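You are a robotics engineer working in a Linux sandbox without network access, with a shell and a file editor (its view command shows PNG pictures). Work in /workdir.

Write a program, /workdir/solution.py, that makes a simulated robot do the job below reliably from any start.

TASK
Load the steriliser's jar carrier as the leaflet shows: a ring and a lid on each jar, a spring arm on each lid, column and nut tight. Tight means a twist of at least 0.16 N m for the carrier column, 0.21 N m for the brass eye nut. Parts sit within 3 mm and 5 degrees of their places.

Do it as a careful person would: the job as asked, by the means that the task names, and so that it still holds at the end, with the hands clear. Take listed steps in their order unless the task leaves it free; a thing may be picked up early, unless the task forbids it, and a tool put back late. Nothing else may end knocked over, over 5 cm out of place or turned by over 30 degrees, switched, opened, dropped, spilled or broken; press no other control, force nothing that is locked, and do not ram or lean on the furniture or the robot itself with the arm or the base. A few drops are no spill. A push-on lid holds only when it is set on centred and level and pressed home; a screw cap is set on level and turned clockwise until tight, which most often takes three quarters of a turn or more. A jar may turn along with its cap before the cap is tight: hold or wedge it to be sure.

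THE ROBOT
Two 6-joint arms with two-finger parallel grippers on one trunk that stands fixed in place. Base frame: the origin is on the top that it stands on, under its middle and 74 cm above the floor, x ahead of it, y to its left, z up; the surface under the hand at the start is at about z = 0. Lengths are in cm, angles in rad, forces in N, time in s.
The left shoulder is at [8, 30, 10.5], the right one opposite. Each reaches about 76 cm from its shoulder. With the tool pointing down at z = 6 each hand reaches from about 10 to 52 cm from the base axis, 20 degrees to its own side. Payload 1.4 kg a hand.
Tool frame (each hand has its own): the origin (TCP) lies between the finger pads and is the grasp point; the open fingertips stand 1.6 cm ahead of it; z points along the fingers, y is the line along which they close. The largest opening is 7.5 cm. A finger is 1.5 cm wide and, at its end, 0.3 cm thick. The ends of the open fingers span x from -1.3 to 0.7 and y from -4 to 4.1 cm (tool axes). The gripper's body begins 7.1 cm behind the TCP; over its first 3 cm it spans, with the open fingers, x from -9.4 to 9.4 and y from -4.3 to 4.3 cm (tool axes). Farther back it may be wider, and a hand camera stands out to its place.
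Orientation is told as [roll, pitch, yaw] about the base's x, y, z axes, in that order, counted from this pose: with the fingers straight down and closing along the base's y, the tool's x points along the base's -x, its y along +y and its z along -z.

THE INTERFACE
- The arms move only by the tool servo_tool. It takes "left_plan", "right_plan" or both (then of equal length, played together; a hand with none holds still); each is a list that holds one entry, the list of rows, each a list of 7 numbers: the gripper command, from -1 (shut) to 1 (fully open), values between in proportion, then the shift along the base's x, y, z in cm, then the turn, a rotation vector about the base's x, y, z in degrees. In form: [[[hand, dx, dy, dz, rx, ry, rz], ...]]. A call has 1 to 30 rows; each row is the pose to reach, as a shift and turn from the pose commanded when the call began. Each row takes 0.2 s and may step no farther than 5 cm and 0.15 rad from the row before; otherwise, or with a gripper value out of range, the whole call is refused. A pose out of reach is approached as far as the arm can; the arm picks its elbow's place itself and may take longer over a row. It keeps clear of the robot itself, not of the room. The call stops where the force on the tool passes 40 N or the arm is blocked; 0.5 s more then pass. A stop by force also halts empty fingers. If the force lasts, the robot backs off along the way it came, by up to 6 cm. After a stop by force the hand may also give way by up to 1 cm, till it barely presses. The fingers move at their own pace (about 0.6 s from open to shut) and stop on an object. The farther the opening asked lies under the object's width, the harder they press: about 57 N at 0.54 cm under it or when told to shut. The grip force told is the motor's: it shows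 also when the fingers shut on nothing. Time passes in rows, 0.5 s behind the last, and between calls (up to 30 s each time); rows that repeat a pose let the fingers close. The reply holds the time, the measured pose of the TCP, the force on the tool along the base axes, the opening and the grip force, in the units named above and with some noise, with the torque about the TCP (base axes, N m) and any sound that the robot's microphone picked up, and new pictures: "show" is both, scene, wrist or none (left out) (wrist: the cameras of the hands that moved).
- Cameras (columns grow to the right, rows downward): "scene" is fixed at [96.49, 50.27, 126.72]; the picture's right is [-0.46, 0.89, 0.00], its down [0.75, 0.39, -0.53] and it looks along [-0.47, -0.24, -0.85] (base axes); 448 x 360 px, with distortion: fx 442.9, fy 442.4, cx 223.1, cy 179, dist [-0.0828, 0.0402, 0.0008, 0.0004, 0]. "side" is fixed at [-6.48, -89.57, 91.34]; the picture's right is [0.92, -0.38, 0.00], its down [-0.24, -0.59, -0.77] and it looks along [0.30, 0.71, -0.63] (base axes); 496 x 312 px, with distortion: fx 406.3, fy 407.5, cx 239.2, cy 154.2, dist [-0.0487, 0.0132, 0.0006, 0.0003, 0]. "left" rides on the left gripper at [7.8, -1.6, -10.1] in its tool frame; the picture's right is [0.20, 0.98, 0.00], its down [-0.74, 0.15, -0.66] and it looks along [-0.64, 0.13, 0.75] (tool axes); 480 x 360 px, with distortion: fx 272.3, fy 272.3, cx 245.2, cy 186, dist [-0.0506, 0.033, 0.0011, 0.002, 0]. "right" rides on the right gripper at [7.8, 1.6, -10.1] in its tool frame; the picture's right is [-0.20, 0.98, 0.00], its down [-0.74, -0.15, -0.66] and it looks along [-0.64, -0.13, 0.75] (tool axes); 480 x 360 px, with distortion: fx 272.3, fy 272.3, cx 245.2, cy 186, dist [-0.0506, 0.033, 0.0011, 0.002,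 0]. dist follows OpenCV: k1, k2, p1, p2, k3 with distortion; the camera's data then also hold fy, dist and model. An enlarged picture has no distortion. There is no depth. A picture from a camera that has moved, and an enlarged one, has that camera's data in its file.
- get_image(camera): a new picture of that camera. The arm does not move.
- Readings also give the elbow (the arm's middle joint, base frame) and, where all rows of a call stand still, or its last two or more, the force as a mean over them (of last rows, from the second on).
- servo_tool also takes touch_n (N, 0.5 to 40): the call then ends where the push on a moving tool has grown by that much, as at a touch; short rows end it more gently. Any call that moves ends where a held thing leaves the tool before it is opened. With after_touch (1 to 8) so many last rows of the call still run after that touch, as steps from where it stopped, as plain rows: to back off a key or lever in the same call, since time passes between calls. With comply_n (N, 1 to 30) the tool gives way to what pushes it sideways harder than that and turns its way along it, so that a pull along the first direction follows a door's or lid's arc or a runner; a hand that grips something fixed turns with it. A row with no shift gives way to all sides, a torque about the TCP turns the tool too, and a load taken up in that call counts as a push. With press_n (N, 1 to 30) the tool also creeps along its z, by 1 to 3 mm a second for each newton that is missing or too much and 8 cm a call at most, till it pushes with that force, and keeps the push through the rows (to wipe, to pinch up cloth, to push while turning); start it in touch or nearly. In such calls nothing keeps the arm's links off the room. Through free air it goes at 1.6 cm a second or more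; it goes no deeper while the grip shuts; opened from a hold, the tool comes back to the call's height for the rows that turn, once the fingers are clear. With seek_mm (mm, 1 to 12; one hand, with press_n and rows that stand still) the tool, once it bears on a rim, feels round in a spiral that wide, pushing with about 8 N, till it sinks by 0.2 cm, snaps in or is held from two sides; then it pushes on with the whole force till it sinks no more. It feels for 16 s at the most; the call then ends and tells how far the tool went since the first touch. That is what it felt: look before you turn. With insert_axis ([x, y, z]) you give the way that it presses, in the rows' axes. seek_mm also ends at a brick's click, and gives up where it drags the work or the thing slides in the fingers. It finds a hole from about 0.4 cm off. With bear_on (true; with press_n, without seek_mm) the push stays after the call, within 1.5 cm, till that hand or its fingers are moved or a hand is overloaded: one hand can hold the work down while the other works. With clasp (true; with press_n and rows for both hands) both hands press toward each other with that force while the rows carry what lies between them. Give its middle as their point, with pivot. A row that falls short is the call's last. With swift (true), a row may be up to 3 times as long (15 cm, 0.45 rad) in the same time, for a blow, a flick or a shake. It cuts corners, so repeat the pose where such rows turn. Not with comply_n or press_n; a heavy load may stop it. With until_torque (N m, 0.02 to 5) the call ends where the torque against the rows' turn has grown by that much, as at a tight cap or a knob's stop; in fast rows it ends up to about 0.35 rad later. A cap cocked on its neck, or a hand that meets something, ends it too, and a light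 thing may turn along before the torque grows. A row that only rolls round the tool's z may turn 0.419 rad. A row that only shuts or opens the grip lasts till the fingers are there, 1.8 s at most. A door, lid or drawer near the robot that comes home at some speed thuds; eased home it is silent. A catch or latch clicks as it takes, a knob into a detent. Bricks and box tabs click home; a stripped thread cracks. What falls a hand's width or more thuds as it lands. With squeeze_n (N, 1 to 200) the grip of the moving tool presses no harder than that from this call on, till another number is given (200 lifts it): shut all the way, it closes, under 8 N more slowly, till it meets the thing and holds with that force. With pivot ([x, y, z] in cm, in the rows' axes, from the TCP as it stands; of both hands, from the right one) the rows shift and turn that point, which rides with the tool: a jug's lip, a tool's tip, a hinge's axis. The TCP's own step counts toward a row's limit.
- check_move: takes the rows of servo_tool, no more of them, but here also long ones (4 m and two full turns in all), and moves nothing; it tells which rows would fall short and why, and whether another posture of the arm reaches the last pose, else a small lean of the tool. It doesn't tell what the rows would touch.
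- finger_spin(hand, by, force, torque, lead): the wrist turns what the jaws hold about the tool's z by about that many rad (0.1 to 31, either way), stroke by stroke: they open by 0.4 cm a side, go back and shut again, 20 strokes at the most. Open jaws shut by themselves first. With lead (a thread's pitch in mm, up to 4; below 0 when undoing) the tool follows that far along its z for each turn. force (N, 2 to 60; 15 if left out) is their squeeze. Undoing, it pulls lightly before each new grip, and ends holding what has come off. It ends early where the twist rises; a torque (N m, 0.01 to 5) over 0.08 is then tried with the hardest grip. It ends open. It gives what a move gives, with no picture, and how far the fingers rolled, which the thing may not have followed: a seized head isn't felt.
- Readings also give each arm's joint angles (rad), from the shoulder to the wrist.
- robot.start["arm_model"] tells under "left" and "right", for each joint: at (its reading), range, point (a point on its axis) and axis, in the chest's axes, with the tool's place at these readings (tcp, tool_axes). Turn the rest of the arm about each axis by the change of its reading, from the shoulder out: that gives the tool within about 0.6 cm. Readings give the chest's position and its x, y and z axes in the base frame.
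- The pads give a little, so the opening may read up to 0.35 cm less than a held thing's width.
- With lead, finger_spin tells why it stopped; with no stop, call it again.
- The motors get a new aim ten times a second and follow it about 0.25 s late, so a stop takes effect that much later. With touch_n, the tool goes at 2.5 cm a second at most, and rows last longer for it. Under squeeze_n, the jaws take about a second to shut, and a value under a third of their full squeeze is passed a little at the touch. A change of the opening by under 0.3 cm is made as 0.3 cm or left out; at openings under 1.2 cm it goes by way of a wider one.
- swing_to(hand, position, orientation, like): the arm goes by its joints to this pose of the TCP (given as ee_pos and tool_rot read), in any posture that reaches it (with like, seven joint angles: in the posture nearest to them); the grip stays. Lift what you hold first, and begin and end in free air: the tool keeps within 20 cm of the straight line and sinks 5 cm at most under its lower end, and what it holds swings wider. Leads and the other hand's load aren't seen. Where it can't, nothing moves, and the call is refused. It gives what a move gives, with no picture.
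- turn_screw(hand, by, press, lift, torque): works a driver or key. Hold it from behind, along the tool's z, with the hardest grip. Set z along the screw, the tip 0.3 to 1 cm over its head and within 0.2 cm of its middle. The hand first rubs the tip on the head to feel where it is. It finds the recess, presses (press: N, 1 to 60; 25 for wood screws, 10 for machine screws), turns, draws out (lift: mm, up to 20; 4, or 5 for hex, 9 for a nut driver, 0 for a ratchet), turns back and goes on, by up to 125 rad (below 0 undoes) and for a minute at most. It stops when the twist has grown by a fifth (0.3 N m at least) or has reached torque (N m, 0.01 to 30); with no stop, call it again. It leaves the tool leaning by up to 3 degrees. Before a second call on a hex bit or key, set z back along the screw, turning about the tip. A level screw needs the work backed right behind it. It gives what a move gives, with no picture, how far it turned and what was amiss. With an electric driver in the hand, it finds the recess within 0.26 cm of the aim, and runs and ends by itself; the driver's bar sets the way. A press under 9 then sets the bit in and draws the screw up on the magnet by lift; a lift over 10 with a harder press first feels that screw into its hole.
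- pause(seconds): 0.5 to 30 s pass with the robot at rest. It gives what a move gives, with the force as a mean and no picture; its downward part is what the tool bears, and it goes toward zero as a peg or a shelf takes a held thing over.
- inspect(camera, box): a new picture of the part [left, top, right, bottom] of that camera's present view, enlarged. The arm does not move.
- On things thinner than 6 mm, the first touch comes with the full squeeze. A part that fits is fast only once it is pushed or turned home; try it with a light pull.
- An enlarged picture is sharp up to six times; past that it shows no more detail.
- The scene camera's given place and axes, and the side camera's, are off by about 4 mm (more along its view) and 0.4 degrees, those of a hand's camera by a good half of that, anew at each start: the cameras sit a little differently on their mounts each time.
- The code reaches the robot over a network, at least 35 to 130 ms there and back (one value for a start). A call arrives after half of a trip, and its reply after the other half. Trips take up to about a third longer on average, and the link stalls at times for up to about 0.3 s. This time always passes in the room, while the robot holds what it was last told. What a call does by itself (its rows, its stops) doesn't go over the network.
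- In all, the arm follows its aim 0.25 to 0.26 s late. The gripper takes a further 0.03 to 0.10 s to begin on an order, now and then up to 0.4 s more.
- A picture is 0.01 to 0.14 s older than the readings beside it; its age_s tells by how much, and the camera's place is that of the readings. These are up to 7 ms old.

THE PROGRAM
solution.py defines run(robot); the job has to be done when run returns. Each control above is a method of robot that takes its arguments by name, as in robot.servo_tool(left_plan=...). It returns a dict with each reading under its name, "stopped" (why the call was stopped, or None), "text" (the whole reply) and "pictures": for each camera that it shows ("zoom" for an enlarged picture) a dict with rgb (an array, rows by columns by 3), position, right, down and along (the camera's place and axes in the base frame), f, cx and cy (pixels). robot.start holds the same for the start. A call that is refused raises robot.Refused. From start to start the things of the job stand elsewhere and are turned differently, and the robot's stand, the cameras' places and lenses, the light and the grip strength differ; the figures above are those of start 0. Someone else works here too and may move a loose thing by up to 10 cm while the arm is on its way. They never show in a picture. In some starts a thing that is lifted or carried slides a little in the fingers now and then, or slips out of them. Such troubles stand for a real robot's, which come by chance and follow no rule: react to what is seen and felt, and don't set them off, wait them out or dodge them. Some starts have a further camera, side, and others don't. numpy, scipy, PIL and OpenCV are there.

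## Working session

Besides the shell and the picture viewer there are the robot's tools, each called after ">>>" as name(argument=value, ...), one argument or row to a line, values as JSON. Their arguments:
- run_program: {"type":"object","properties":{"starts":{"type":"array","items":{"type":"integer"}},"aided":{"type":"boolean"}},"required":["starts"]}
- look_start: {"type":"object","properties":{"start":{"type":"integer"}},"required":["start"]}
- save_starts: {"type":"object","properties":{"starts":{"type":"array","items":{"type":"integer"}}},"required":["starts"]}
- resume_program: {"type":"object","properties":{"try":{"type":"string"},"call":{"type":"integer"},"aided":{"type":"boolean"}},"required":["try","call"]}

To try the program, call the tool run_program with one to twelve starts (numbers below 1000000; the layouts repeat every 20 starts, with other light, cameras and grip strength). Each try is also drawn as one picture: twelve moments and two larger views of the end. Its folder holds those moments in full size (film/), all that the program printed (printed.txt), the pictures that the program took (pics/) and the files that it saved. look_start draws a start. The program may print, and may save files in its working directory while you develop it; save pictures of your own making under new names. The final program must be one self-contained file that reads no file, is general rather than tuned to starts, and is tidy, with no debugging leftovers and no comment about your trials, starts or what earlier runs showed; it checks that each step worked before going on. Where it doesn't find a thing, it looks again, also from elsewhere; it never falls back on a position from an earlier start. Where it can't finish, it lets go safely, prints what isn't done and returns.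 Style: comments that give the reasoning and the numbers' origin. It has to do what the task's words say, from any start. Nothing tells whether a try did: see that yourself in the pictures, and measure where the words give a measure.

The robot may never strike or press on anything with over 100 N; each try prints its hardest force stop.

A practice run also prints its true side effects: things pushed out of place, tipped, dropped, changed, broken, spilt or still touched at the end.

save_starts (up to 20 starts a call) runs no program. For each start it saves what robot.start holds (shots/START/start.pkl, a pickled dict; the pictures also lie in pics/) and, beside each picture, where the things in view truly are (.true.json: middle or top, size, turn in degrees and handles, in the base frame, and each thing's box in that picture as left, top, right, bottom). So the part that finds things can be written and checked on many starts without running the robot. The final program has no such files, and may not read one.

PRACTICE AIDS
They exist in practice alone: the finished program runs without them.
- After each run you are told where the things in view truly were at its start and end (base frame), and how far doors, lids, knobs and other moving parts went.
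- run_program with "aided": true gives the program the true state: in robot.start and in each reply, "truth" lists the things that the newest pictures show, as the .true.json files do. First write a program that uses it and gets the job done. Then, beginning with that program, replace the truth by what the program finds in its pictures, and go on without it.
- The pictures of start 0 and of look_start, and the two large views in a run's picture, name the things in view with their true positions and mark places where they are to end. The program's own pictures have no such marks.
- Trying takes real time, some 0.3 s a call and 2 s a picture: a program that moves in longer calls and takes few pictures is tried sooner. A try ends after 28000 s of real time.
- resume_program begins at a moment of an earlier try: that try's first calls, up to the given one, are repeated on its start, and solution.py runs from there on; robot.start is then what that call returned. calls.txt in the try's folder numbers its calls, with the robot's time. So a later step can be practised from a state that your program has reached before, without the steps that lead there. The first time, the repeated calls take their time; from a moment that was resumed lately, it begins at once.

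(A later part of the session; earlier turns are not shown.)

>>> run_program(
  starts=[121,122,123,124,126,128,130,131,132,136,137,139],
  aided=true,
)

```text
start 121: the program ran to its end; ended at 1802 s after 921 calls; force stops 0; side effects: none; picture: runs/043_start121/film.png
truly, at the start (base frame, cm): round carrier base middle [31.7, 24.0, 1.0], turned -72.0 degrees; small cherry jar middle [26.8, 65.5, 4.3], turned -90.0 degrees; rubber jar ring middle [27.1, 4.6, 1.8], turned -90.0 degrees; glass jar lid middle [36.0, -5.0, 1.5], turned -90.0 degrees; small cherry jar middle [18.3, 51.8, 3.5], turned -35.0 degrees; rubber jar ring middle [27.0, -4.9, 1.8], turned -90.0 degrees; glass jar lid middle [37.4, -16.6, 1.5], turned 30.0 degrees; small cherry jar middle [34.2, 57.1, 4.3], turned -74.0 degrees; rubber jar ring middle [27.0, -14.4, 1.8], turned -90.0 degrees; glass jar lid middle [46.4, 3.6, 1.5], turned -71.0 degrees; small cherry jar middle [51.2, 53.1, 3.9], turned 109.0 degrees; rubber jar ring middle [36.1, 4.5, 1.8], turned -90.0 degrees; glass jar lid middle [45.0, -5.0, 1.5], turned -90.0 degrees; four-armed lid spring middle [40.4, 40.0, 1.4], turned -93.0 degrees; carrier column middle [19.7, 41.8, 1.4], turned 169.0 degrees; brass eye nut middle [45.0, -18.6, 2.2], turned 40.0 degrees
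truly, at the end (base frame, cm): round carrier base middle [31.9, 24.0, 1.0], turned -72.0 degrees; small cherry jar middle [34.7, 29.8, 4.3], turned 59.0 degrees; rubber jar ring middle [37.7, 21.0, 7.0], turned -92.0 degrees; glass jar lid middle [37.6, 20.9, 7.8], turned -45.0 degrees; small cherry jar middle [29.1, 18.3, 4.3], turned 137.0 degrees; rubber jar ring middle [29.2, 18.3, 7.0], turned 150.0 degrees; glass jar lid middle [29.2, 18.4, 7.8], turned -30.0 degrees; small cherry jar middle [37.6, 21.0, 4.3], turned 150.0 degrees; rubber jar ring middle [26.2, 26.9, 7.0], turned 17.0 degrees; glass jar lid middle [34.6, 29.9, 7.8], turned -52.0 degrees; small cherry jar middle [26.1, 26.9, 4.3], turned 39.0 degrees; rubber jar ring middle [34.7, 29.9, 7.0], turned 147.0 degrees; glass jar lid middle [26.1, 26.9, 7.8], turned 91.0 degrees; four-armed lid spring middle [36.2, 25.3, 3.9], turned -24.0 degrees; carrier column middle [31.9, 24.0, 6.1], turned -176.0 degrees; brass eye nut middle [45.2, -18.4, 2.2], turned 40.0 degrees
the column is not where it was
the jar is not where it was
the jar is not where it was
the jar is not where it was
the lid is not where it was
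the spring is not where it was
the spring is not where it was
no hand can get the spring to its place
no hand can get the spring to its place
no hand can get the spring to its place
no hand can get the spring to its place
no hand can get the spring to its place
Not done: no hand can get the spring to its place. On the carrier so far: ['column', 'jar', 'jar', 'jar', 'jar', 'ring', 'ring', 'ring', 'ring', 'lid', 'lid', 'lid', 'lid', "column's stud"]

start 122: the program ran to its end; ended at 2458 s after 1272 calls; force stops 0; side effects: none; picture: runs/043_start122/film.png
truly, at the start (base frame, cm): round carrier base middle [36.0, 18.6, 1.0], turned -170.0 degrees; small cherry jar middle [27.8, 58.0, 4.3], turned -85.0 degrees; rubber jar ring middle [26.8, -1.0, 1.8], turned -90.0 degrees; glass jar lid middle [35.8, -10.5, 1.5], turned -90.0 degrees; small cherry jar middle [25.9, 42.5, 4.3], turned 98.0 degrees; rubber jar ring middle [26.8, -10.5, 1.8], turned -90.0 degrees; glass jar lid middle [36.8, -26.3, 1.2], turned 70.0 degrees; small cherry jar middle [34.9, 59.7, 4.3], turned -85.0 degrees; rubber jar ring middle [26.8, -20.0, 1.8], turned -90.0 degrees; glass jar lid middle [44.8, -1.0, 1.5], turned -90.0 degrees; small cherry jar middle [50.0, 62.5, 4.0], turned 126.0 degrees; rubber jar ring middle [35.8, -1.0, 1.8], turned -90.0 degrees; glass jar lid middle [44.8, -10.5, 1.5], turned -90.0 degrees; four-armed lid spring middle [42.5, 40.3, 1.5], turned 88.0 degrees; carrier column middle [24.4, 38.0, 2.3], turned 86.0 degrees; brass eye nut middle [61.3, -7.9, 1.4], turned -106.0 degrees
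truly, at the end (base frame, cm): round carrier base middle [36.1, 18.7, 1.0], turned -170.0 degrees; small cherry jar middle [39.8, 23.9, 4.3], turned -157.0 degrees; rubber jar ring middle [41.3, 15.0, 6.9], turned -48.0 degrees; glass jar lid middle [39.8, 23.8, 7.7], turned 39.0 degrees; small cherry jar middle [41.2, 15.0, 4.3], turned -113.0 degrees; rubber jar ring middle [32.4, 13.4, 6.9], turned 93.0 degrees; glass jar lid middle [30.9, 22.3, 7.7], turned -25.0 degrees; small cherry jar middle [30.9, 22.3, 4.3], turned 113.0 degrees; rubber jar ring middle [30.8, 22.3, 6.9], turned -28.0 degrees; glass jar lid middle [41.2, 15.1, 7.7], turned -47.0 degrees; small cherry jar middle [32.4, 13.5, 4.3], turned 102.0 degrees; rubber jar ring middle [39.8, 23.9, 6.9], turned 89.0 degrees; glass jar lid middle [32.4, 13.5, 7.7], turned -85.0 degrees; four-armed lid spring middle [36.2, 18.7, 9.1], turned 55.0 degrees; carrier column middle [36.1, 18.7, 6.1], turned -17.0 degrees; brass eye nut middle [36.1, 18.7, 12.0], turned 146.0 degrees
the column is not where it was
the jar is not where it was
the ring is not where it was
the lid is not where it was
the lid is not where it was
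the eye nut is not where it was
The carrier is loaded.

start 123: the program ran to its end; ended at 3506 s after 2406 calls; force stops 0; side effects: none; picture: runs/043_start123/film.png
truly, at the start (base frame, cm): round carrier base middle [27.8, 20.0, 1.0], turned -90.0 degrees; small cherry jar middle [3.2, 52.7, 3.5], turned -161.0 degrees; rubber jar ring middle [21.6, -1.5, 1.8], turned -92.0 degrees; glass jar lid middle [34.1, -9.8, 1.5], turned 112.0 degrees; small cherry jar middle [13.7, 52.4, 3.5], turned -3.0 degrees; rubber jar ring middle [21.3, -11.0, 1.8], turned -92.0 degrees; glass jar lid middle [34.3, -23.4, 1.5], turned 46.0 degrees; small cherry jar middle [30.8, 60.5, 4.3], turned -90.0 degrees; rubber jar ring middle [21.1, -20.5, 1.8], turned -92.0 degrees; glass jar lid middle [41.3, 3.4, 1.3], turned 79.0 degrees; small cherry jar middle [42.0, 60.9, 4.3], turned -76.0 degrees; rubber jar ring middle [30.6, -1.7, 1.8], turned -92.0 degrees; glass jar lid middle [42.6, -12.1, 1.5], turned 23.0 degrees; four-armed lid spring middle [35.3, 34.6, 1.5], turned 159.0 degrees; carrier column middle [14.0, 41.3, 1.4], turned 154.0 degrees; brass eye nut middle [27.4, -7.5, 2.2], turned -172.0 degrees
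truly, at the end (base frame, cm): round carrier base middle [27.9, 20.0, 1.0], turned -90.0 degrees; small cherry jar middle [32.4, 15.4, 4.3], turned 3.0 degrees; rubber jar ring middle [32.4, 15.4, 7.0], turned -63.0 degrees; glass jar lid middle [32.3, 24.4, 7.8], turned 145.0 degrees; small cherry jar middle [32.4, 24.4, 4.3], turned -138.0 degrees; rubber jar ring middle [23.4, 15.6, 7.0], turned 165.0 degrees; glass jar lid middle [33.9, -23.4, 1.5], turned 46.0 degrees; small cherry jar middle [23.4, 15.5, 4.3], turned 124.0 degrees; rubber jar ring middle [23.5, 24.6, 7.0], turned -71.0 degrees; glass jar lid middle [32.3, 15.5, 7.8], turned 107.0 degrees; small cherry jar middle [23.4, 24.5, 4.3], turned 17.0 degrees; rubber jar ring middle [32.5, 24.4, 7.0], turned 145.0 degrees; glass jar lid middle [10.2, 54.6, 0.7], turned 11.0 degrees; four-armed lid spring middle [35.3, 34.6, 1.5], turned 160.0 degrees; carrier column middle [27.9, 20.0, 6.1], turned -124.0 degrees; brass eye nut middle [27.5, -7.4, 2.2], turned -172.0 degrees
the jar is not where it was
the lid is not where it was
the lid is not where it was
Not done: the lid could not be put on. On the carrier so far: ['column', 'jar', 'jar', 'jar', 'jar', 'ring', 'ring', 'ring', 'ring', 'lid', 'lid']

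start 124: the program ran to its end; ended at 3695 s after 2384 calls; force stops 0; side effects: none; picture: runs/043_start124/film.png
truly, at the start (base frame, cm): round carrier base middle [30.9, 32.6, 1.0], turned -7.0 degrees; small cherry jar middle [9.9, 64.4, 3.5], turned -107.0 degrees; rubber jar ring middle [20.9, 8.9, 1.8], turned -85.0 degrees; glass jar lid middle [30.8, -1.4, 1.5], turned 27.0 degrees; small cherry jar middle [22.6, 60.8, 4.3], turned 77.0 degrees; rubber jar ring middle [21.8, -0.6, 1.8], turned -85.0 degrees; glass jar lid middle [31.1, -11.2, 1.5], turned -112.0 degrees; small cherry jar middle [32.7, 68.3, 4.3], turned 5.0 degrees; rubber jar ring middle [22.6, -10.0, 1.8], turned -85.0 degrees; glass jar lid middle [40.4, 12.6, 1.5], turned 81.0 degrees; small cherry jar middle [44.1, 70.5, 4.3], turned 18.0 degrees; rubber jar ring middle [29.9, 9.7, 1.8], turned -85.0 degrees; glass jar lid middle [44.0, 0.5, 1.5], turned 29.0 degrees; four-armed lid spring middle [36.7, 51.1, 1.5], turned -16.0 degrees; carrier column middle [14.6, 56.9, 1.5], turned -139.0 degrees; brass eye nut middle [40.6, -13.0, 2.2], turned 52.0 degrees
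truly, at the end (base frame, cm): round carrier base middle [30.9, 32.6, 1.0], turned -7.0 degrees; small cherry jar middle [36.0, 36.6, 4.3], turned 159.0 degrees; rubber jar ring middle [36.1, 36.5, 7.0], turned -113.0 degrees; glass jar lid middle [30.8, -1.4, 1.5], turned 27.0 degrees; small cherry jar middle [25.9, 28.7, 4.3], turned -4.0 degrees; rubber jar ring middle [27.1, 37.6, 7.0], turned 77.0 degrees; glass jar lid middle [31.1, -11.2, 1.5], turned -112.0 degrees; small cherry jar middle [34.8, 27.7, 4.3], turned -109.0 degrees; rubber jar ring middle [26.0, 28.7, 7.0], turned 33.0 degrees; glass jar lid middle [9.6, 54.6, 0.7], turned -84.0 degrees; small cherry jar middle [27.0, 37.6, 4.3], turned -68.0 degrees; rubber jar ring middle [34.8, 27.7, 7.0], turned -72.0 degrees; glass jar lid middle [44.0, 0.5, 1.5], turned 28.0 degrees; four-armed lid spring middle [36.7, 51.1, 1.5], turned -16.0 degrees; carrier column middle [30.9, 32.6, 6.1], turned -96.0 degrees; brass eye nut middle [40.4, -13.2, 2.2], turned 52.0 degrees
the column is not where it was
the column is not where it was
the column is not where it was
the jar is not where it was
the jar is not where it was
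the lid is not where it was
the lid is not where it was
Not done: the lid could not be put on. On the carrier so far: ['column', 'jar', 'jar', 'jar', 'jar', 'ring', 'ring', 'ring', 'ring']

start 126: the program ran to its end; ended at 1745 s after 996 calls; force stops 0; side effects: none; picture: runs/043_start126/film.png
truly, at the start (base frame, cm): round carrier base middle [32.6, 12.2, 1.0], turned -92.0 degrees; small cherry jar middle [28.4, 53.8, 4.3], turned -169.0 degrees; rubber jar ring middle [27.4, -7.2, 1.8], turned -89.0 degrees; glass jar lid middle [35.9, -15.2, 1.5], turned -127.0 degrees; small cherry jar middle [21.3, 44.9, 3.9], turned 3.0 degrees; rubber jar ring middle [27.5, -16.7, 1.8], turned -89.0 degrees; glass jar lid middle [36.5, -30.2, 1.5], turned -85.0 degrees; small cherry jar middle [39.7, 48.8, 4.3], turned 14.0 degrees; rubber jar ring middle [27.7, -26.2, 1.8], turned -89.0 degrees; glass jar lid middle [47.5, -9.7, 1.5], turned -92.0 degrees; small cherry jar middle [47.8, 54.5, 4.3], turned -176.0 degrees; rubber jar ring middle [36.4, -7.1, 1.8], turned -89.0 degrees; glass jar lid middle [45.5, -16.4, 1.5], turned -89.0 degrees; four-armed lid spring middle [37.4, 29.3, 1.4], turned 104.0 degrees; carrier column middle [21.2, 31.8, 1.4], turned 126.0 degrees; brass eye nut middle [45.2, -33.2, 1.4], turned -99.0 degrees
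truly, at the end (base frame, cm): round carrier base middle [32.7, 12.2, 1.0], turned -92.0 degrees; small cherry jar middle [37.9, 15.7, 4.2], turned -17.0 degrees; rubber jar ring middle [37.1, 7.4, 7.0], turned 88.0 degrees; glass jar lid middle [35.9, -15.2, 1.5], turned -127.0 degrees; small cherry jar middle [37.0, 7.4, 4.3], turned 150.0 degrees; rubber jar ring middle [27.5, -16.7, 1.8], turned -89.0 degrees; glass jar lid middle [36.5, -30.2, 1.5], turned -85.0 degrees; small cherry jar middle [28.0, 7.9, 4.3], turned 88.0 degrees; rubber jar ring middle [27.7, -26.2, 1.8], turned -89.0 degrees; glass jar lid middle [47.5, -9.7, 1.5], turned -92.0 degrees; small cherry jar middle [28.3, 16.9, 4.3], turned 91.0 degrees; rubber jar ring middle [38.1, 17.2, 6.7], turned 175.0 degrees; glass jar lid middle [45.5, -16.4, 1.5], turned -89.0 degrees; four-armed lid spring middle [37.4, 29.3, 1.4], turned 104.0 degrees; carrier column middle [32.7, 12.2, 6.1], turned -116.0 degrees; brass eye nut middle [45.2, -33.2, 1.4], turned -99.0 degrees
the column is not where it was
the jar is not where it was
the jar is not where it was
Not done: the ring could not be put on. On the carrier so far: ['column', 'jar', 'jar', 'jar', 'jar', 'ring']

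start 128: the program ran to its end; ended at 1559 s after 864 calls; force stops 0; side effects: none; picture: runs/043_start128/film.png
truly, at the start (base frame, cm): round carrier base middle [29.8, 23.0, 1.0], turned 8.0 degrees; small cherry jar middle [14.9, 69.0, 3.5], turned 68.0 degrees; rubber jar ring middle [26.8, 4.0, 1.8], turned -90.0 degrees; glass jar lid middle [35.3, -3.5, 1.5], turned 11.0 degrees; small cherry jar middle [23.8, 42.3, 4.3], turned -116.0 degrees; rubber jar ring middle [26.8, -5.5, 1.8], turned -90.0 degrees; glass jar lid middle [40.8, -18.7, 1.5], turned -172.0 degrees; small cherry jar middle [35.8, 65.5, 4.3], turned -90.0 degrees; rubber jar ring middle [26.8, -15.0, 1.8], turned -90.0 degrees; glass jar lid middle [47.4, 6.3, 1.5], turned -2.0 degrees; small cherry jar middle [47.3, 67.9, 4.3], turned 167.0 degrees; rubber jar ring middle [35.8, 4.0, 1.8], turned -90.0 degrees; glass jar lid middle [44.8, -5.5, 1.5], turned -90.0 degrees; four-armed lid spring middle [40.8, 46.1, 1.5], turned 70.0 degrees; carrier column middle [18.5, 53.8, 1.4], turned -135.0 degrees; brass eye nut middle [42.6, -11.9, 2.2], turned 155.0 degrees
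truly, at the end (base frame, cm): round carrier base middle [29.9, 23.0, 1.0], turned 8.0 degrees; small cherry jar middle [24.9, 26.9, 4.3], turned -143.0 degrees; rubber jar ring middle [35.1, 19.1, 7.0], turned -108.0 degrees; glass jar lid middle [35.0, 19.2, 7.8], turned -177.0 degrees; small cherry jar middle [35.0, 19.2, 4.3], turned 178.0 degrees; rubber jar ring middle [26.1, 17.8, 7.0], turned 43.0 degrees; glass jar lid middle [26.0, 17.8, 7.8], turned -53.0 degrees; small cherry jar middle [33.8, 28.1, 4.3], turned -139.0 degrees; rubber jar ring middle [25.0, 26.9, 7.0], turned 107.0 degrees; glass jar lid middle [33.7, 28.1, 7.8], turned -23.0 degrees; small cherry jar middle [26.1, 17.9, 4.3], turned 151.0 degrees; rubber jar ring middle [33.8, 28.1, 7.0], turned -29.0 degrees; glass jar lid middle [30.9, 13.8, 1.5], turned 3.0 degrees; four-armed lid spring middle [40.8, 46.2, 1.5], turned 70.0 degrees; carrier column middle [29.9, 23.0, 6.1], turned -46.0 degrees; brass eye nut middle [42.8, -12.0, 2.2], turned 155.0 degrees
the jar is not where it was
the jar is not where it was
the jar is not where it was
the lid is not where it was
the lid is not where it was
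no hand can get the lid to its place
no hand can get the lid to its place
no hand can get the lid to its place
no hand can get the lid to its place
no hand can get the lid to its place
Not done: no hand can get the lid to its place. On the carrier so far: ['column', 'jar', 'jar', 'jar', 'jar', 'ring', 'ring', 'ring', 'ring', 'lid', 'lid', 'lid']

start 130: the program ran to its end; ended at 3532 s after 2338 calls; force stops 0; side effects: none; picture: runs/043_start130/film.png
truly, at the start (base frame, cm): round carrier base middle [25.8, 24.6, 1.0], turned -95.0 degrees; small cherry jar middle [19.2, 65.9, 4.3], turned 12.0 degrees; rubber jar ring middle [21.7, 3.8, 1.8], turned -94.0 degrees; glass jar lid middle [30.0, -6.3, 1.5], turned -94.0 degrees; small cherry jar middle [21.8, 56.5, 4.3], turned -90.0 degrees; rubber jar ring middle [21.0, -5.7, 1.8], turned -94.0 degrees; glass jar lid middle [29.0, -19.2, 1.5], turned 147.0 degrees; small cherry jar middle [27.5, 64.6, 4.3], turned 130.0 degrees; rubber jar ring middle [20.4, -15.2, 1.8], turned -94.0 degrees; glass jar lid middle [39.6, 2.5, 1.5], turned -94.0 degrees; small cherry jar middle [39.8, 65.5, 4.3], turned -90.0 degrees; rubber jar ring middle [30.7, 3.1, 1.8], turned -94.0 degrees; glass jar lid middle [40.8, -10.6, 1.5], turned 0.0 degrees; four-armed lid spring middle [35.3, 40.6, 1.5], turned 52.0 degrees; carrier column middle [8.2, 47.5, 1.4], turned 177.0 degrees; brass eye nut middle [41.8, -18.0, 2.2], turned 99.0 degrees
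truly, at the end (base frame, cm): round carrier base middle [26.0, 24.6, 1.0], turned -96.0 degrees; small cherry jar middle [31.0, 28.6, 4.3], turned -71.0 degrees; rubber jar ring middle [30.1, 19.8, 7.0], turned -167.0 degrees; glass jar lid middle [30.0, 19.7, 7.8], turned -10.0 degrees; small cherry jar middle [30.1, 19.7, 4.3], turned 42.0 degrees; rubber jar ring middle [21.2, 20.5, 7.0], turned 126.0 degrees; glass jar lid middle [28.8, -19.1, 1.5], turned 147.0 degrees; small cherry jar middle [21.1, 20.5, 4.3], turned 66.0 degrees; rubber jar ring middle [22.1, 29.6, 7.0], turned -60.0 degrees; glass jar lid middle [10.4, 54.9, 0.7], turned -151.0 degrees; small cherry jar middle [22.0, 29.6, 4.3], turned -158.0 degrees; rubber jar ring middle [31.1, 28.6, 7.0], turned 86.0 degrees; glass jar lid middle [40.7, -10.6, 1.5], turned -1.0 degrees; four-armed lid spring middle [35.3, 40.6, 1.5], turned 52.0 degrees; carrier column middle [26.0, 24.6, 6.1], turned 50.0 degrees; brass eye nut middle [41.7, -18.3, 2.2], turned 99.0 degrees
the column is not where it was
the ring is not where it was
the ring is not where it was
the ring is not where it was
the ring is not where it was
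the ring is not where it was
the ring is not where it was
the lid is not where it was
the lid is not where it was
Not done: the lid could not be put on. On the carrier so far: ['column', 'jar', 'jar', 'jar', 'jar', 'ring', 'ring', 'ring', 'ring', 'lid']

start 131: the program ran to its end; ended at 3615 s after 2480 calls; force stops 0; side effects: none; picture: runs/043_start131/film.png
truly, at the start (base frame, cm): round carrier base middle [27.2, 13.9, 1.0], turned -177.0 degrees; small cherry jar middle [23.8, 48.8, 4.3], turned -122.0 degrees; rubber jar ring middle [26.8, -6.0, 1.8], turned -90.0 degrees; glass jar lid middle [35.8, -15.5, 1.5], turned -90.0 degrees; small cherry jar middle [17.6, 32.1, 3.5], turned -98.0 degrees; rubber jar ring middle [26.8, -15.5, 1.8], turned -90.0 degrees; glass jar lid middle [41.6, -26.1, 1.5], turned -137.0 degrees; small cherry jar middle [39.4, 56.3, 4.3], turned 159.0 degrees; rubber jar ring middle [26.8, -25.0, 1.8], turned -90.0 degrees; glass jar lid middle [44.8, -6.0, 1.5], turned -90.0 degrees; small cherry jar middle [48.3, 56.3, 4.3], turned 46.0 degrees; rubber jar ring middle [35.8, -6.0, 1.8], turned -90.0 degrees; glass jar lid middle [47.3, -14.2, 1.5], turned 28.0 degrees; four-armed lid spring middle [41.0, 35.5, 2.1], turned -96.0 degrees; carrier column middle [26.5, 32.2, 2.2], turned 110.0 degrees; brass eye nut middle [50.5, -27.9, 1.4], turned -4.0 degrees
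truly, at the end (base frame, cm): round carrier base middle [27.2, 13.9, 1.0], turned -177.0 degrees; small cherry jar middle [31.5, 18.5, 4.3], turned -31.0 degrees; rubber jar ring middle [31.9, 9.5, 7.0], turned 91.0 degrees; glass jar lid middle [43.3, 20.7, 0.7], turned 164.0 degrees; small cherry jar middle [31.9, 9.5, 4.3], turned -135.0 degrees; rubber jar ring middle [22.9, 9.2, 7.0], turned -44.0 degrees; glass jar lid middle [41.6, -26.1, 1.5], turned -137.0 degrees; small cherry jar middle [22.4, 18.1, 4.3], turned 43.0 degrees; rubber jar ring middle [22.4, 18.0, 7.0], turned -19.0 degrees; glass jar lid middle [31.8, 9.6, 7.8], turned -72.0 degrees; small cherry jar middle [22.8, 9.2, 4.3], turned -121.0 degrees; rubber jar ring middle [31.6, 18.5, 7.0], turned 133.0 degrees; glass jar lid middle [47.3, -14.2, 1.5], turned 28.0 degrees; four-armed lid spring middle [41.0, 35.5, 2.1], turned -96.0 degrees; carrier column middle [27.2, 13.9, 6.1], turned 6.0 degrees; brass eye nut middle [50.5, -27.9, 1.4], turned -4.0 degrees
the column is not where it was
the jar is not where it was
the ring is not where it was
the lid is not where it was
Not done: the lid could not be put on. On the carrier so far: ['column', 'jar', 'jar', 'jar', 'jar', 'ring', 'ring', 'ring', 'ring', 'lid']

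start 132: the program crashed; ended at 871 s after 390 calls; force stops 0; side effects: none; picture: runs/043_start132/film.png
truly, at the start (base frame, cm): round carrier base middle [33.2, 11.3, 1.0], turned -87.0 degrees; small cherry jar middle [27.8, 56.1, 4.3], turned -91.0 degrees; rubber jar ring middle [26.8, -6.0, 1.8], turned -90.0 degrees; glass jar lid middle [35.8, -15.5, 1.5], turned -90.0 degrees; small cherry jar middle [18.1, 42.3, 3.5], turned -173.0 degrees; rubber jar ring middle [26.8, -15.5, 1.8], turned -90.0 degrees; glass jar lid middle [35.3, -28.2, 1.5], turned -139.0 degrees; small cherry jar middle [36.8, 56.0, 4.3], turned -91.0 degrees; rubber jar ring middle [26.8, -25.0, 1.8], turned -90.0 degrees; glass jar lid middle [45.8, -3.9, 1.5], turned 79.0 degrees; small cherry jar middle [47.1, 61.4, 4.1], turned -99.0 degrees; rubber jar ring middle [35.8, -6.0, 1.8], turned -90.0 degrees; glass jar lid middle [46.8, -18.5, 1.5], turned 127.0 degrees; four-armed lid spring middle [39.1, 35.6, 1.5], turned -50.0 degrees; carrier column middle [23.2, 32.5, 2.1], turned 74.0 degrees; brass eye nut middle [47.3, -30.2, 2.2], turned -46.0 degrees
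truly, at the end (base frame, cm): round carrier base middle [33.1, 11.2, 1.0], turned -87.0 degrees; small cherry jar middle [27.8, 56.1, 4.3], turned -91.0 degrees; glass jar lid middle [35.8, -15.5, 1.5], turned -90.0 degrees; small cherry jar middle [49.0, 10.7, 2.7], turned -155.0 degrees; rubber jar ring middle [26.8, -15.5, 1.8], turned -90.0 degrees; glass jar lid middle [35.3, -28.2, 1.5], turned -139.0 degrees; small cherry jar middle [36.8, 56.0, 4.3], turned -91.0 degrees; rubber jar ring middle [26.8, -25.0, 1.8], turned -90.0 degrees; glass jar lid middle [45.8, -3.9, 1.5], turned 79.0 degrees; small cherry jar middle [47.1, 61.4, 4.1], turned -99.0 degrees; rubber jar ring middle [35.8, -6.0, 1.8], turned -90.0 degrees; glass jar lid middle [46.8, -18.5, 1.5], turned 127.0 degrees; four-armed lid spring middle [39.1, 35.6, 1.5], turned -50.0 degrees; carrier column middle [33.1, 11.2, 6.1], turned 4.0 degrees; brass eye nut middle [47.3, -30.2, 2.2], turned -46.0 degrees; jar carrier leaflet middle [61.8, 15.0, 13.3], turned -90.0 degrees
  File "solution.py", line 2319, in run
    robot=_R(robot); TRUTH[0]=robot.start.get('truth'); _run(robot); final(robot)
                                                        ~~~~^^^^^^^
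  File "solution.py", line 2167, in run
    job.load()
    ~~~~~~~~^^
  File "solution.py", line 2146, in load
    tops = [self.fill(Seat(plate, Jar, cup, Plate.height - PLATE_TOP)) for cup in cups]
            ~~~~~~~~~^^^^^^^^^^^^^^^^^^^^^^^^^^^^^^^^^^^^^^^^^^^^^^^^^
  File "solution.py", line 2304, in fill
    save(s); log('FILL',s.step,seat.kind.name,'t=%s'%s.left.reply.get('clock')); r=_fill(s,seat); s.filled.append(r); return r
                                                                                   ~~~~~^^^^^^^^
  File "solution.py", line 2124, in fill
    (self.put if isinstance(self.left.held, seat.kind) else self.pick)(seat)
    ~~~~~~~~~~~~~~~~~~~~~~~~~~~~~~~~~~~~~~~~~~~~~~~~~~~~~~~~~~~~~~~~~~^^^^^^
  File "solution.py", line 2104, in put
    if (self.hook if seat.kind is Ring else self.lower)(arm, seat):
       ~~~~~~~~~~~~~~~~~~~~~~~~~~~~~~~~~~~~~~~~~~~~~~~~^^^^^^^^^^^
  File "solution.py", line 2244, in g
    try: r=f(s,*a,**k)
           ~^^^^^^^^^^
  File "solution.py", line 1918, in lower
    if not self.line_up(arm, seat):
           ~~~~~~~~~~~~^^^^^^^^^^^
  File "solution.py", line 2329, in line_up
    try: return _lu(s,arm,seat)
                ~~~^^^^^^^^^^^^
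  File "solution.py", line 2244, in g
    try: r=f(s,*a,**k)
           ~^^^^^^^^^^
  File "solution.py", line 1907, in line_up
    self.go(arm, shifted(tool, 0.6 * Z), tool)
    ~~~~~~~^^^^^^^^^^^^^^^^^^^^^^^^^^^^^^^^^^^
  File "solution.py", line 1439, in go
    if not self.gets_to(arm, *poses):
           ~~~~~~~~~~~~^^^^^^^^^^^^^
  File "solution.py", line 1436, in gets_to
    return any(q is not None and self.room.travel(arm, q) for q in map(arm.posture, poses))
  File "solution.py", line 1436, in <genexpr>
    return any(q is not None and self.room.travel(arm, q) for q in map(arm.posture, poses))
                                 ~~~~~~~~~~~~~~~~^^^^^^^^
  File "solution.py", line 2339, in travel
    save(job); r=job.robot.get_image(camera='scene'); c=[t for t in r.get('truth') or [] if [k for n,k in KNAMES.items() if n in t['name']][0] is type(part)]
                                                                                            ~~~~~~~~~~~~~~~~~~~~~~~~~~~~~~~~~~~~~~~~~~~~~~~^^^
IndexError: list index out of range

start 136: the program ran to its end; ended at 3524 s after 2480 calls; force stops 0; side effects: none; picture: runs/043_start136/film.png
truly, at the start (base frame, cm): round carrier base middle [31.1, 23.6, 1.0], turned -100.0 degrees; small cherry jar middle [20.2, 63.5, 3.9], turned 22.0 degrees; rubber jar ring middle [26.9, 5.3, 1.8], turned -91.0 degrees; glass jar lid middle [35.7, -4.4, 1.5], turned -91.0 degrees; small cherry jar middle [21.7, 42.8, 4.1], turned -20.0 degrees; rubber jar ring middle [26.7, -4.2, 1.8], turned -91.0 degrees; glass jar lid middle [39.5, -12.3, 1.5], turned 174.0 degrees; small cherry jar middle [32.4, 67.0, 4.3], turned 90.0 degrees; rubber jar ring middle [26.6, -13.7, 1.8], turned -91.0 degrees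; glass jar lid middle [44.9, 4.9, 1.5], turned -91.0 degrees; small cherry jar middle [48.5, 66.8, 4.3], turned -51.0 degrees; rubber jar ring middle [35.9, 5.1, 1.8], turned -91.0 degrees; glass jar lid middle [48.6, -7.2, 1.5], turned 134.0 degrees; four-armed lid spring middle [38.0, 52.1, 1.5], turned 93.0 degrees; carrier column middle [15.9, 52.9, 1.4], turned -40.0 degrees; brass eye nut middle [54.9, -17.9, 1.1], turned -130.0 degrees
truly, at the end (base frame, cm): round carrier base middle [31.2, 23.5, 1.0], turned -100.0 degrees; small cherry jar middle [34.8, 18.3, 4.3], turned -120.0 degrees; rubber jar ring middle [34.9, 18.3, 7.0], turned -62.0 degrees; glass jar lid middle [34.9, 18.3, 7.8], turned -31.0 degrees; small cherry jar middle [27.5, 28.7, 4.3], turned 97.0 degrees; rubber jar ring middle [25.9, 19.9, 7.0], turned 76.0 degrees; glass jar lid middle [39.5, -12.3, 1.5], turned 174.0 degrees; small cherry jar middle [36.4, 27.1, 4.3], turned 124.0 degrees; rubber jar ring middle [27.5, 28.6, 7.0], turned -20.0 degrees; glass jar lid middle [44.8, 33.8, 0.7], turned -50.0 degrees; small cherry jar middle [26.0, 19.9, 4.3], turned -75.0 degrees; rubber jar ring middle [36.5, 27.2, 7.0], turned -2.0 degrees; glass jar lid middle [48.6, -7.2, 1.5], turned 134.0 degrees; four-armed lid spring middle [38.0, 52.1, 1.5], turned 93.0 degrees; carrier column middle [31.2, 23.5, 6.1], turned 34.0 degrees; brass eye nut middle [54.9, -17.9, 1.1], turned -130.0 degrees
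the column is not where it was
the jar is not where it was
the ring is not where it was
the ring is not where it was
the lid is not where it was
the lid is not where it was
Not done: the lid could not be put on. On the carrier so far: ['column', 'jar', 'jar', 'jar', 'jar', 'ring', 'ring', 'ring', 'ring', 'lid']

start 137: the program ran to its end; ended at 1948 s after 1092 calls; force stops 0; side effects: none; picture: runs/043_start137/film.png
truly, at the start (base frame, cm): round carrier base middle [34.7, 24.9, 1.0], turned -17.0 degrees; small cherry jar middle [16.4, 69.6, 3.5], turned -63.0 degrees; rubber jar ring middle [26.5, 2.6, 1.8], turned -93.0 degrees; glass jar lid middle [34.9, -7.4, 1.5], turned -93.0 degrees; small cherry jar middle [20.3, 45.8, 3.9], turned 55.0 degrees; rubber jar ring middle [25.9, -6.9, 1.8], turned -93.0 degrees; glass jar lid middle [34.6, -19.7, 1.5], turned -139.0 degrees; small cherry jar middle [35.8, 65.5, 4.3], turned -90.0 degrees; rubber jar ring middle [25.4, -16.3, 1.8], turned -93.0 degrees; glass jar lid middle [46.5, 3.5, 1.5], turned -3.0 degrees; small cherry jar middle [46.3, 69.4, 4.3], turned 111.0 degrees; rubber jar ring middle [35.5, 2.1, 1.8], turned -93.0 degrees; glass jar lid middle [41.6, -7.6, 1.5], turned -3.0 degrees; four-armed lid spring middle [40.3, 50.0, 2.5], turned -45.0 degrees; carrier column middle [9.1, 48.2, 1.4], turned 129.0 degrees; brass eye nut middle [33.1, 11.9, 1.4], turned 94.0 degrees
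truly, at the end (base frame, cm): round carrier base middle [34.7, 24.9, 1.0], turned -17.0 degrees; small cherry jar middle [40.4, 27.9, 4.3], turned 39.0 degrees; rubber jar ring middle [40.4, 27.9, 7.0], turned -6.0 degrees; glass jar lid middle [34.9, -7.4, 1.5], turned -93.0 degrees; small cherry jar middle [29.2, 21.9, 4.3], turned -2.0 degrees; rubber jar ring middle [31.7, 30.5, 7.0], turned -69.0 degrees; glass jar lid middle [34.6, -19.7, 1.5], turned -139.0 degrees; small cherry jar middle [37.8, 19.3, 4.3], turned 75.0 degrees; rubber jar ring middle [29.3, 21.8, 7.9], turned -40.0 degrees; glass jar lid middle [46.5, 3.5, 1.5], turned -3.0 degrees; small cherry jar middle [31.7, 30.6, 4.3], turned -21.0 degrees; rubber jar ring middle [37.8, 19.3, 7.0], turned 179.0 degrees; glass jar lid middle [41.6, -7.6, 1.5], turned -3.0 degrees; four-armed lid spring middle [40.3, 50.0, 2.5], turned -45.0 degrees; carrier column middle [34.7, 24.9, 6.1], turned -89.0 degrees; brass eye nut middle [33.1, 11.7, 1.4], turned 94.0 degrees
the jar is not where it was
the jar is not where it was
the ring is not where it was
the ring is not where it was
Not done: the ring could not be put on. On the carrier so far: ['column', 'jar', 'jar', 'jar', 'jar', 'ring', 'ring', 'ring']

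start 139: the program ran to its end; ended at 1625 s after 838 calls; force stops 0; side effects: none; picture: runs/043_start139/film.png
truly, at the start (base frame, cm): round carrier base middle [25.5, 24.7, 1.0], turned 165.0 degrees; small cherry jar middle [23.4, 65.4, 4.3], turned 4.0 degrees; rubber jar ring middle [22.8, 3.5, 1.8], turned -94.0 degrees; glass jar lid middle [31.1, -6.6, 1.5], turned -94.0 degrees; small cherry jar middle [14.6, 57.3, 3.9], turned -117.0 degrees; rubber jar ring middle [22.1, -6.0, 1.8], turned -94.0 degrees; glass jar lid middle [33.4, -18.3, 1.5], turned -129.0 degrees; small cherry jar middle [30.6, 64.9, 4.3], turned -91.0 degrees; rubber jar ring middle [21.5, -15.4, 1.8], turned -94.0 degrees; glass jar lid middle [40.1, 5.7, 1.5], turned 171.0 degrees; small cherry jar middle [38.8, 65.9, 4.3], turned -47.0 degrees; rubber jar ring middle [31.8, 2.9, 1.8], turned -94.0 degrees; glass jar lid middle [42.3, -3.2, 1.5], turned 15.0 degrees; four-armed lid spring middle [34.8, 49.3, 2.5], turned -46.0 degrees; carrier column middle [13.4, 47.5, 1.3], turned -168.0 degrees; brass eye nut middle [43.1, -18.4, 2.2], turned 175.0 degrees
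truly, at the end (base frame, cm): round carrier base middle [26.1, 24.5, 1.0], turned 160.0 degrees; small cherry jar middle [28.8, 18.8, 4.3], turned 90.0 degrees; rubber jar ring middle [31.8, 27.2, 7.0], turned -61.0 degrees; glass jar lid middle [28.8, 18.8, 7.8], turned -86.0 degrees; small cherry jar middle [31.8, 27.2, 4.3], turned -97.0 degrees; rubber jar ring middle [23.4, 30.4, 7.0], turned -35.0 degrees; glass jar lid middle [20.2, 21.8, 7.8], turned -41.0 degrees; small cherry jar middle [23.4, 30.4, 4.3], turned -27.0 degrees; rubber jar ring middle [20.2, 21.7, 7.0], turned -17.0 degrees; glass jar lid middle [31.7, 27.2, 7.8], turned -147.0 degrees; small cherry jar middle [20.3, 21.8, 4.3], turned -95.0 degrees; rubber jar ring middle [28.8, 18.8, 7.0], turned 84.0 degrees; glass jar lid middle [23.3, 30.4, 7.8], turned 24.0 degrees; four-armed lid spring middle [33.1, 32.3, 1.5], turned -58.0 degrees; carrier column middle [26.1, 24.5, 6.1], turned 39.0 degrees; brass eye nut middle [42.7, -18.3, 2.2], turned 175.0 degrees
the column is not where it was
the jar is not where it was
the ring is not where it was
the lid is not where it was
the spring is not where it was
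no hand can get the spring to its place
no hand can get the spring to its place
no hand can get the spring to its place
no hand can get the spring to its place
no hand can get the spring to its place
Not done: no hand can get the spring to its place. On the carrier so far: ['column', 'jar', 'jar', 'jar', 'jar', 'ring', 'ring', 'ring', 'ring', 'lid', 'lid', 'lid', 'lid', "column's stud"]
```

```bash
cd /workdir; ls; wc -l src/*.py; ls runs | tail -30; cat dev/mk.sh; cat dev/inject.py; cat dev/lg.sh
```

```text
bak
dev
pics
runs
shots
solution.py
src
start0
v
   182 src/a_geo.py
   332 src/b_arm.py
    94 src/c_plate.py
    36 src/d_calibrate.py
   361 src/e_parts.py
   140 src/f_fit.py
   142 src/g_room.py
   130 src/i_find.py
   280 src/j_scout.py
   462 src/k_job.py
    16 src/l_run.py
  2175 total
041_start90
041_start91
041_start93
041_start95
041_start96
041_start99
042_start103
042_start104
042_start105
042_start107
042_start109
042_start112
042_start113
042_start114
042_start115
042_start117
042_start118
042_start120
043_start121
043_start122
043_start123
043_start124
043_start126
043_start128
043_start130
043_start131
043_start132
043_start136
043_start137
043_start139
#!/bin/bash
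# usage: mk.sh [extra files]  : src/*.py + hook + extras
cd /workdir; cat src/*.py dev/hook.py "$@" > solution.py; python3 -c "import ast;ast.parse(open('solution.py').read())"

# dev only: drop parts over the carrier
INJ={'rng':None,'done':set(),'p':{Jar:.3,Ring:.3,Lid:.4,Spring:.8,Nut:.8,Column:.5},'on':False}
_lu=Job.line_up
def line_up(s,arm,seat):
    if INJ['rng'] is None: INJ['rng']=np.random.default_rng(int(abs(s.plate.pose[:2,3]).sum()*1e4))
    INJ['on']=s.step not in INJ['done'] and INJ['rng'].uniform()<INJ['p'][seat.kind]; INJ['done'].add(s.step)
    try: return _lu(s,arm,seat)
    finally: INJ['on']=False
Job.line_up=line_up
_tr=Room.travel
def travel(s,arm,goal):
    if INJ['on'] and arm.held:
        INJ['on']=False; path=s.route(arm,goal); job=JOB[0]
        near=[i for i,q in enumerate(path or []) if norm(flat(place(arm.true_chain(q)[0],arm.hold[:3,3])-job.plate.middle))<13]
        if near:
            k=INJ['rng'].choice(near); arm.follow(path[:k+1]); part=arm.let_go(); arm.open_to(part.width+1.2,4)
            save(job); r=job.robot.get_image(camera='scene'); c=[t for t in r.get('truth') or [] if [k for n,k in KNAMES.items() if n in t['name']][0] is type(part)]
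            c=[t for t in c if not any(type(o) is type(part) and o is not part and norm(o.middle-place(job.W,np.array(t['centre'])))<1.2 for o in s.parts)]
            loc=lambda p:place(inverse(job.plate.pose),p).round(1)
            log('DROP',part.name,loc(part.middle),'->',[(loc(place(job.W,np.array(t['centre']))),t['tilt']) for t in c]); snap(job.robot,'drop%02d'%job.step,job.plate.middle+4*Z,34)
            raise Lost(part)
    return _tr(s,arm,goal)
Room.travel=travel
# lg.sh run from-pattern n [edge]
f=$(ls -d /workdir/runs/$1*|tail -1)/log.txt
if [ -n "$4" ]; then cat $f; else grep -v "      edge" $f; fi | sed -n "/$2/,\$p" | head -${3:-40} | sed 's/left hand out of reach, approached as far as the arm can//; s/[a-z]* joints allow a turn about the tool.s z of: [^]]*]//; s/  */ /g; s/\[ /[/g; s/ \]/]/g; s/true tilt/tt/; s/\([^0-9]\)0\.\([0-9]\)/\1.\2/g' | cut -c1-170
```

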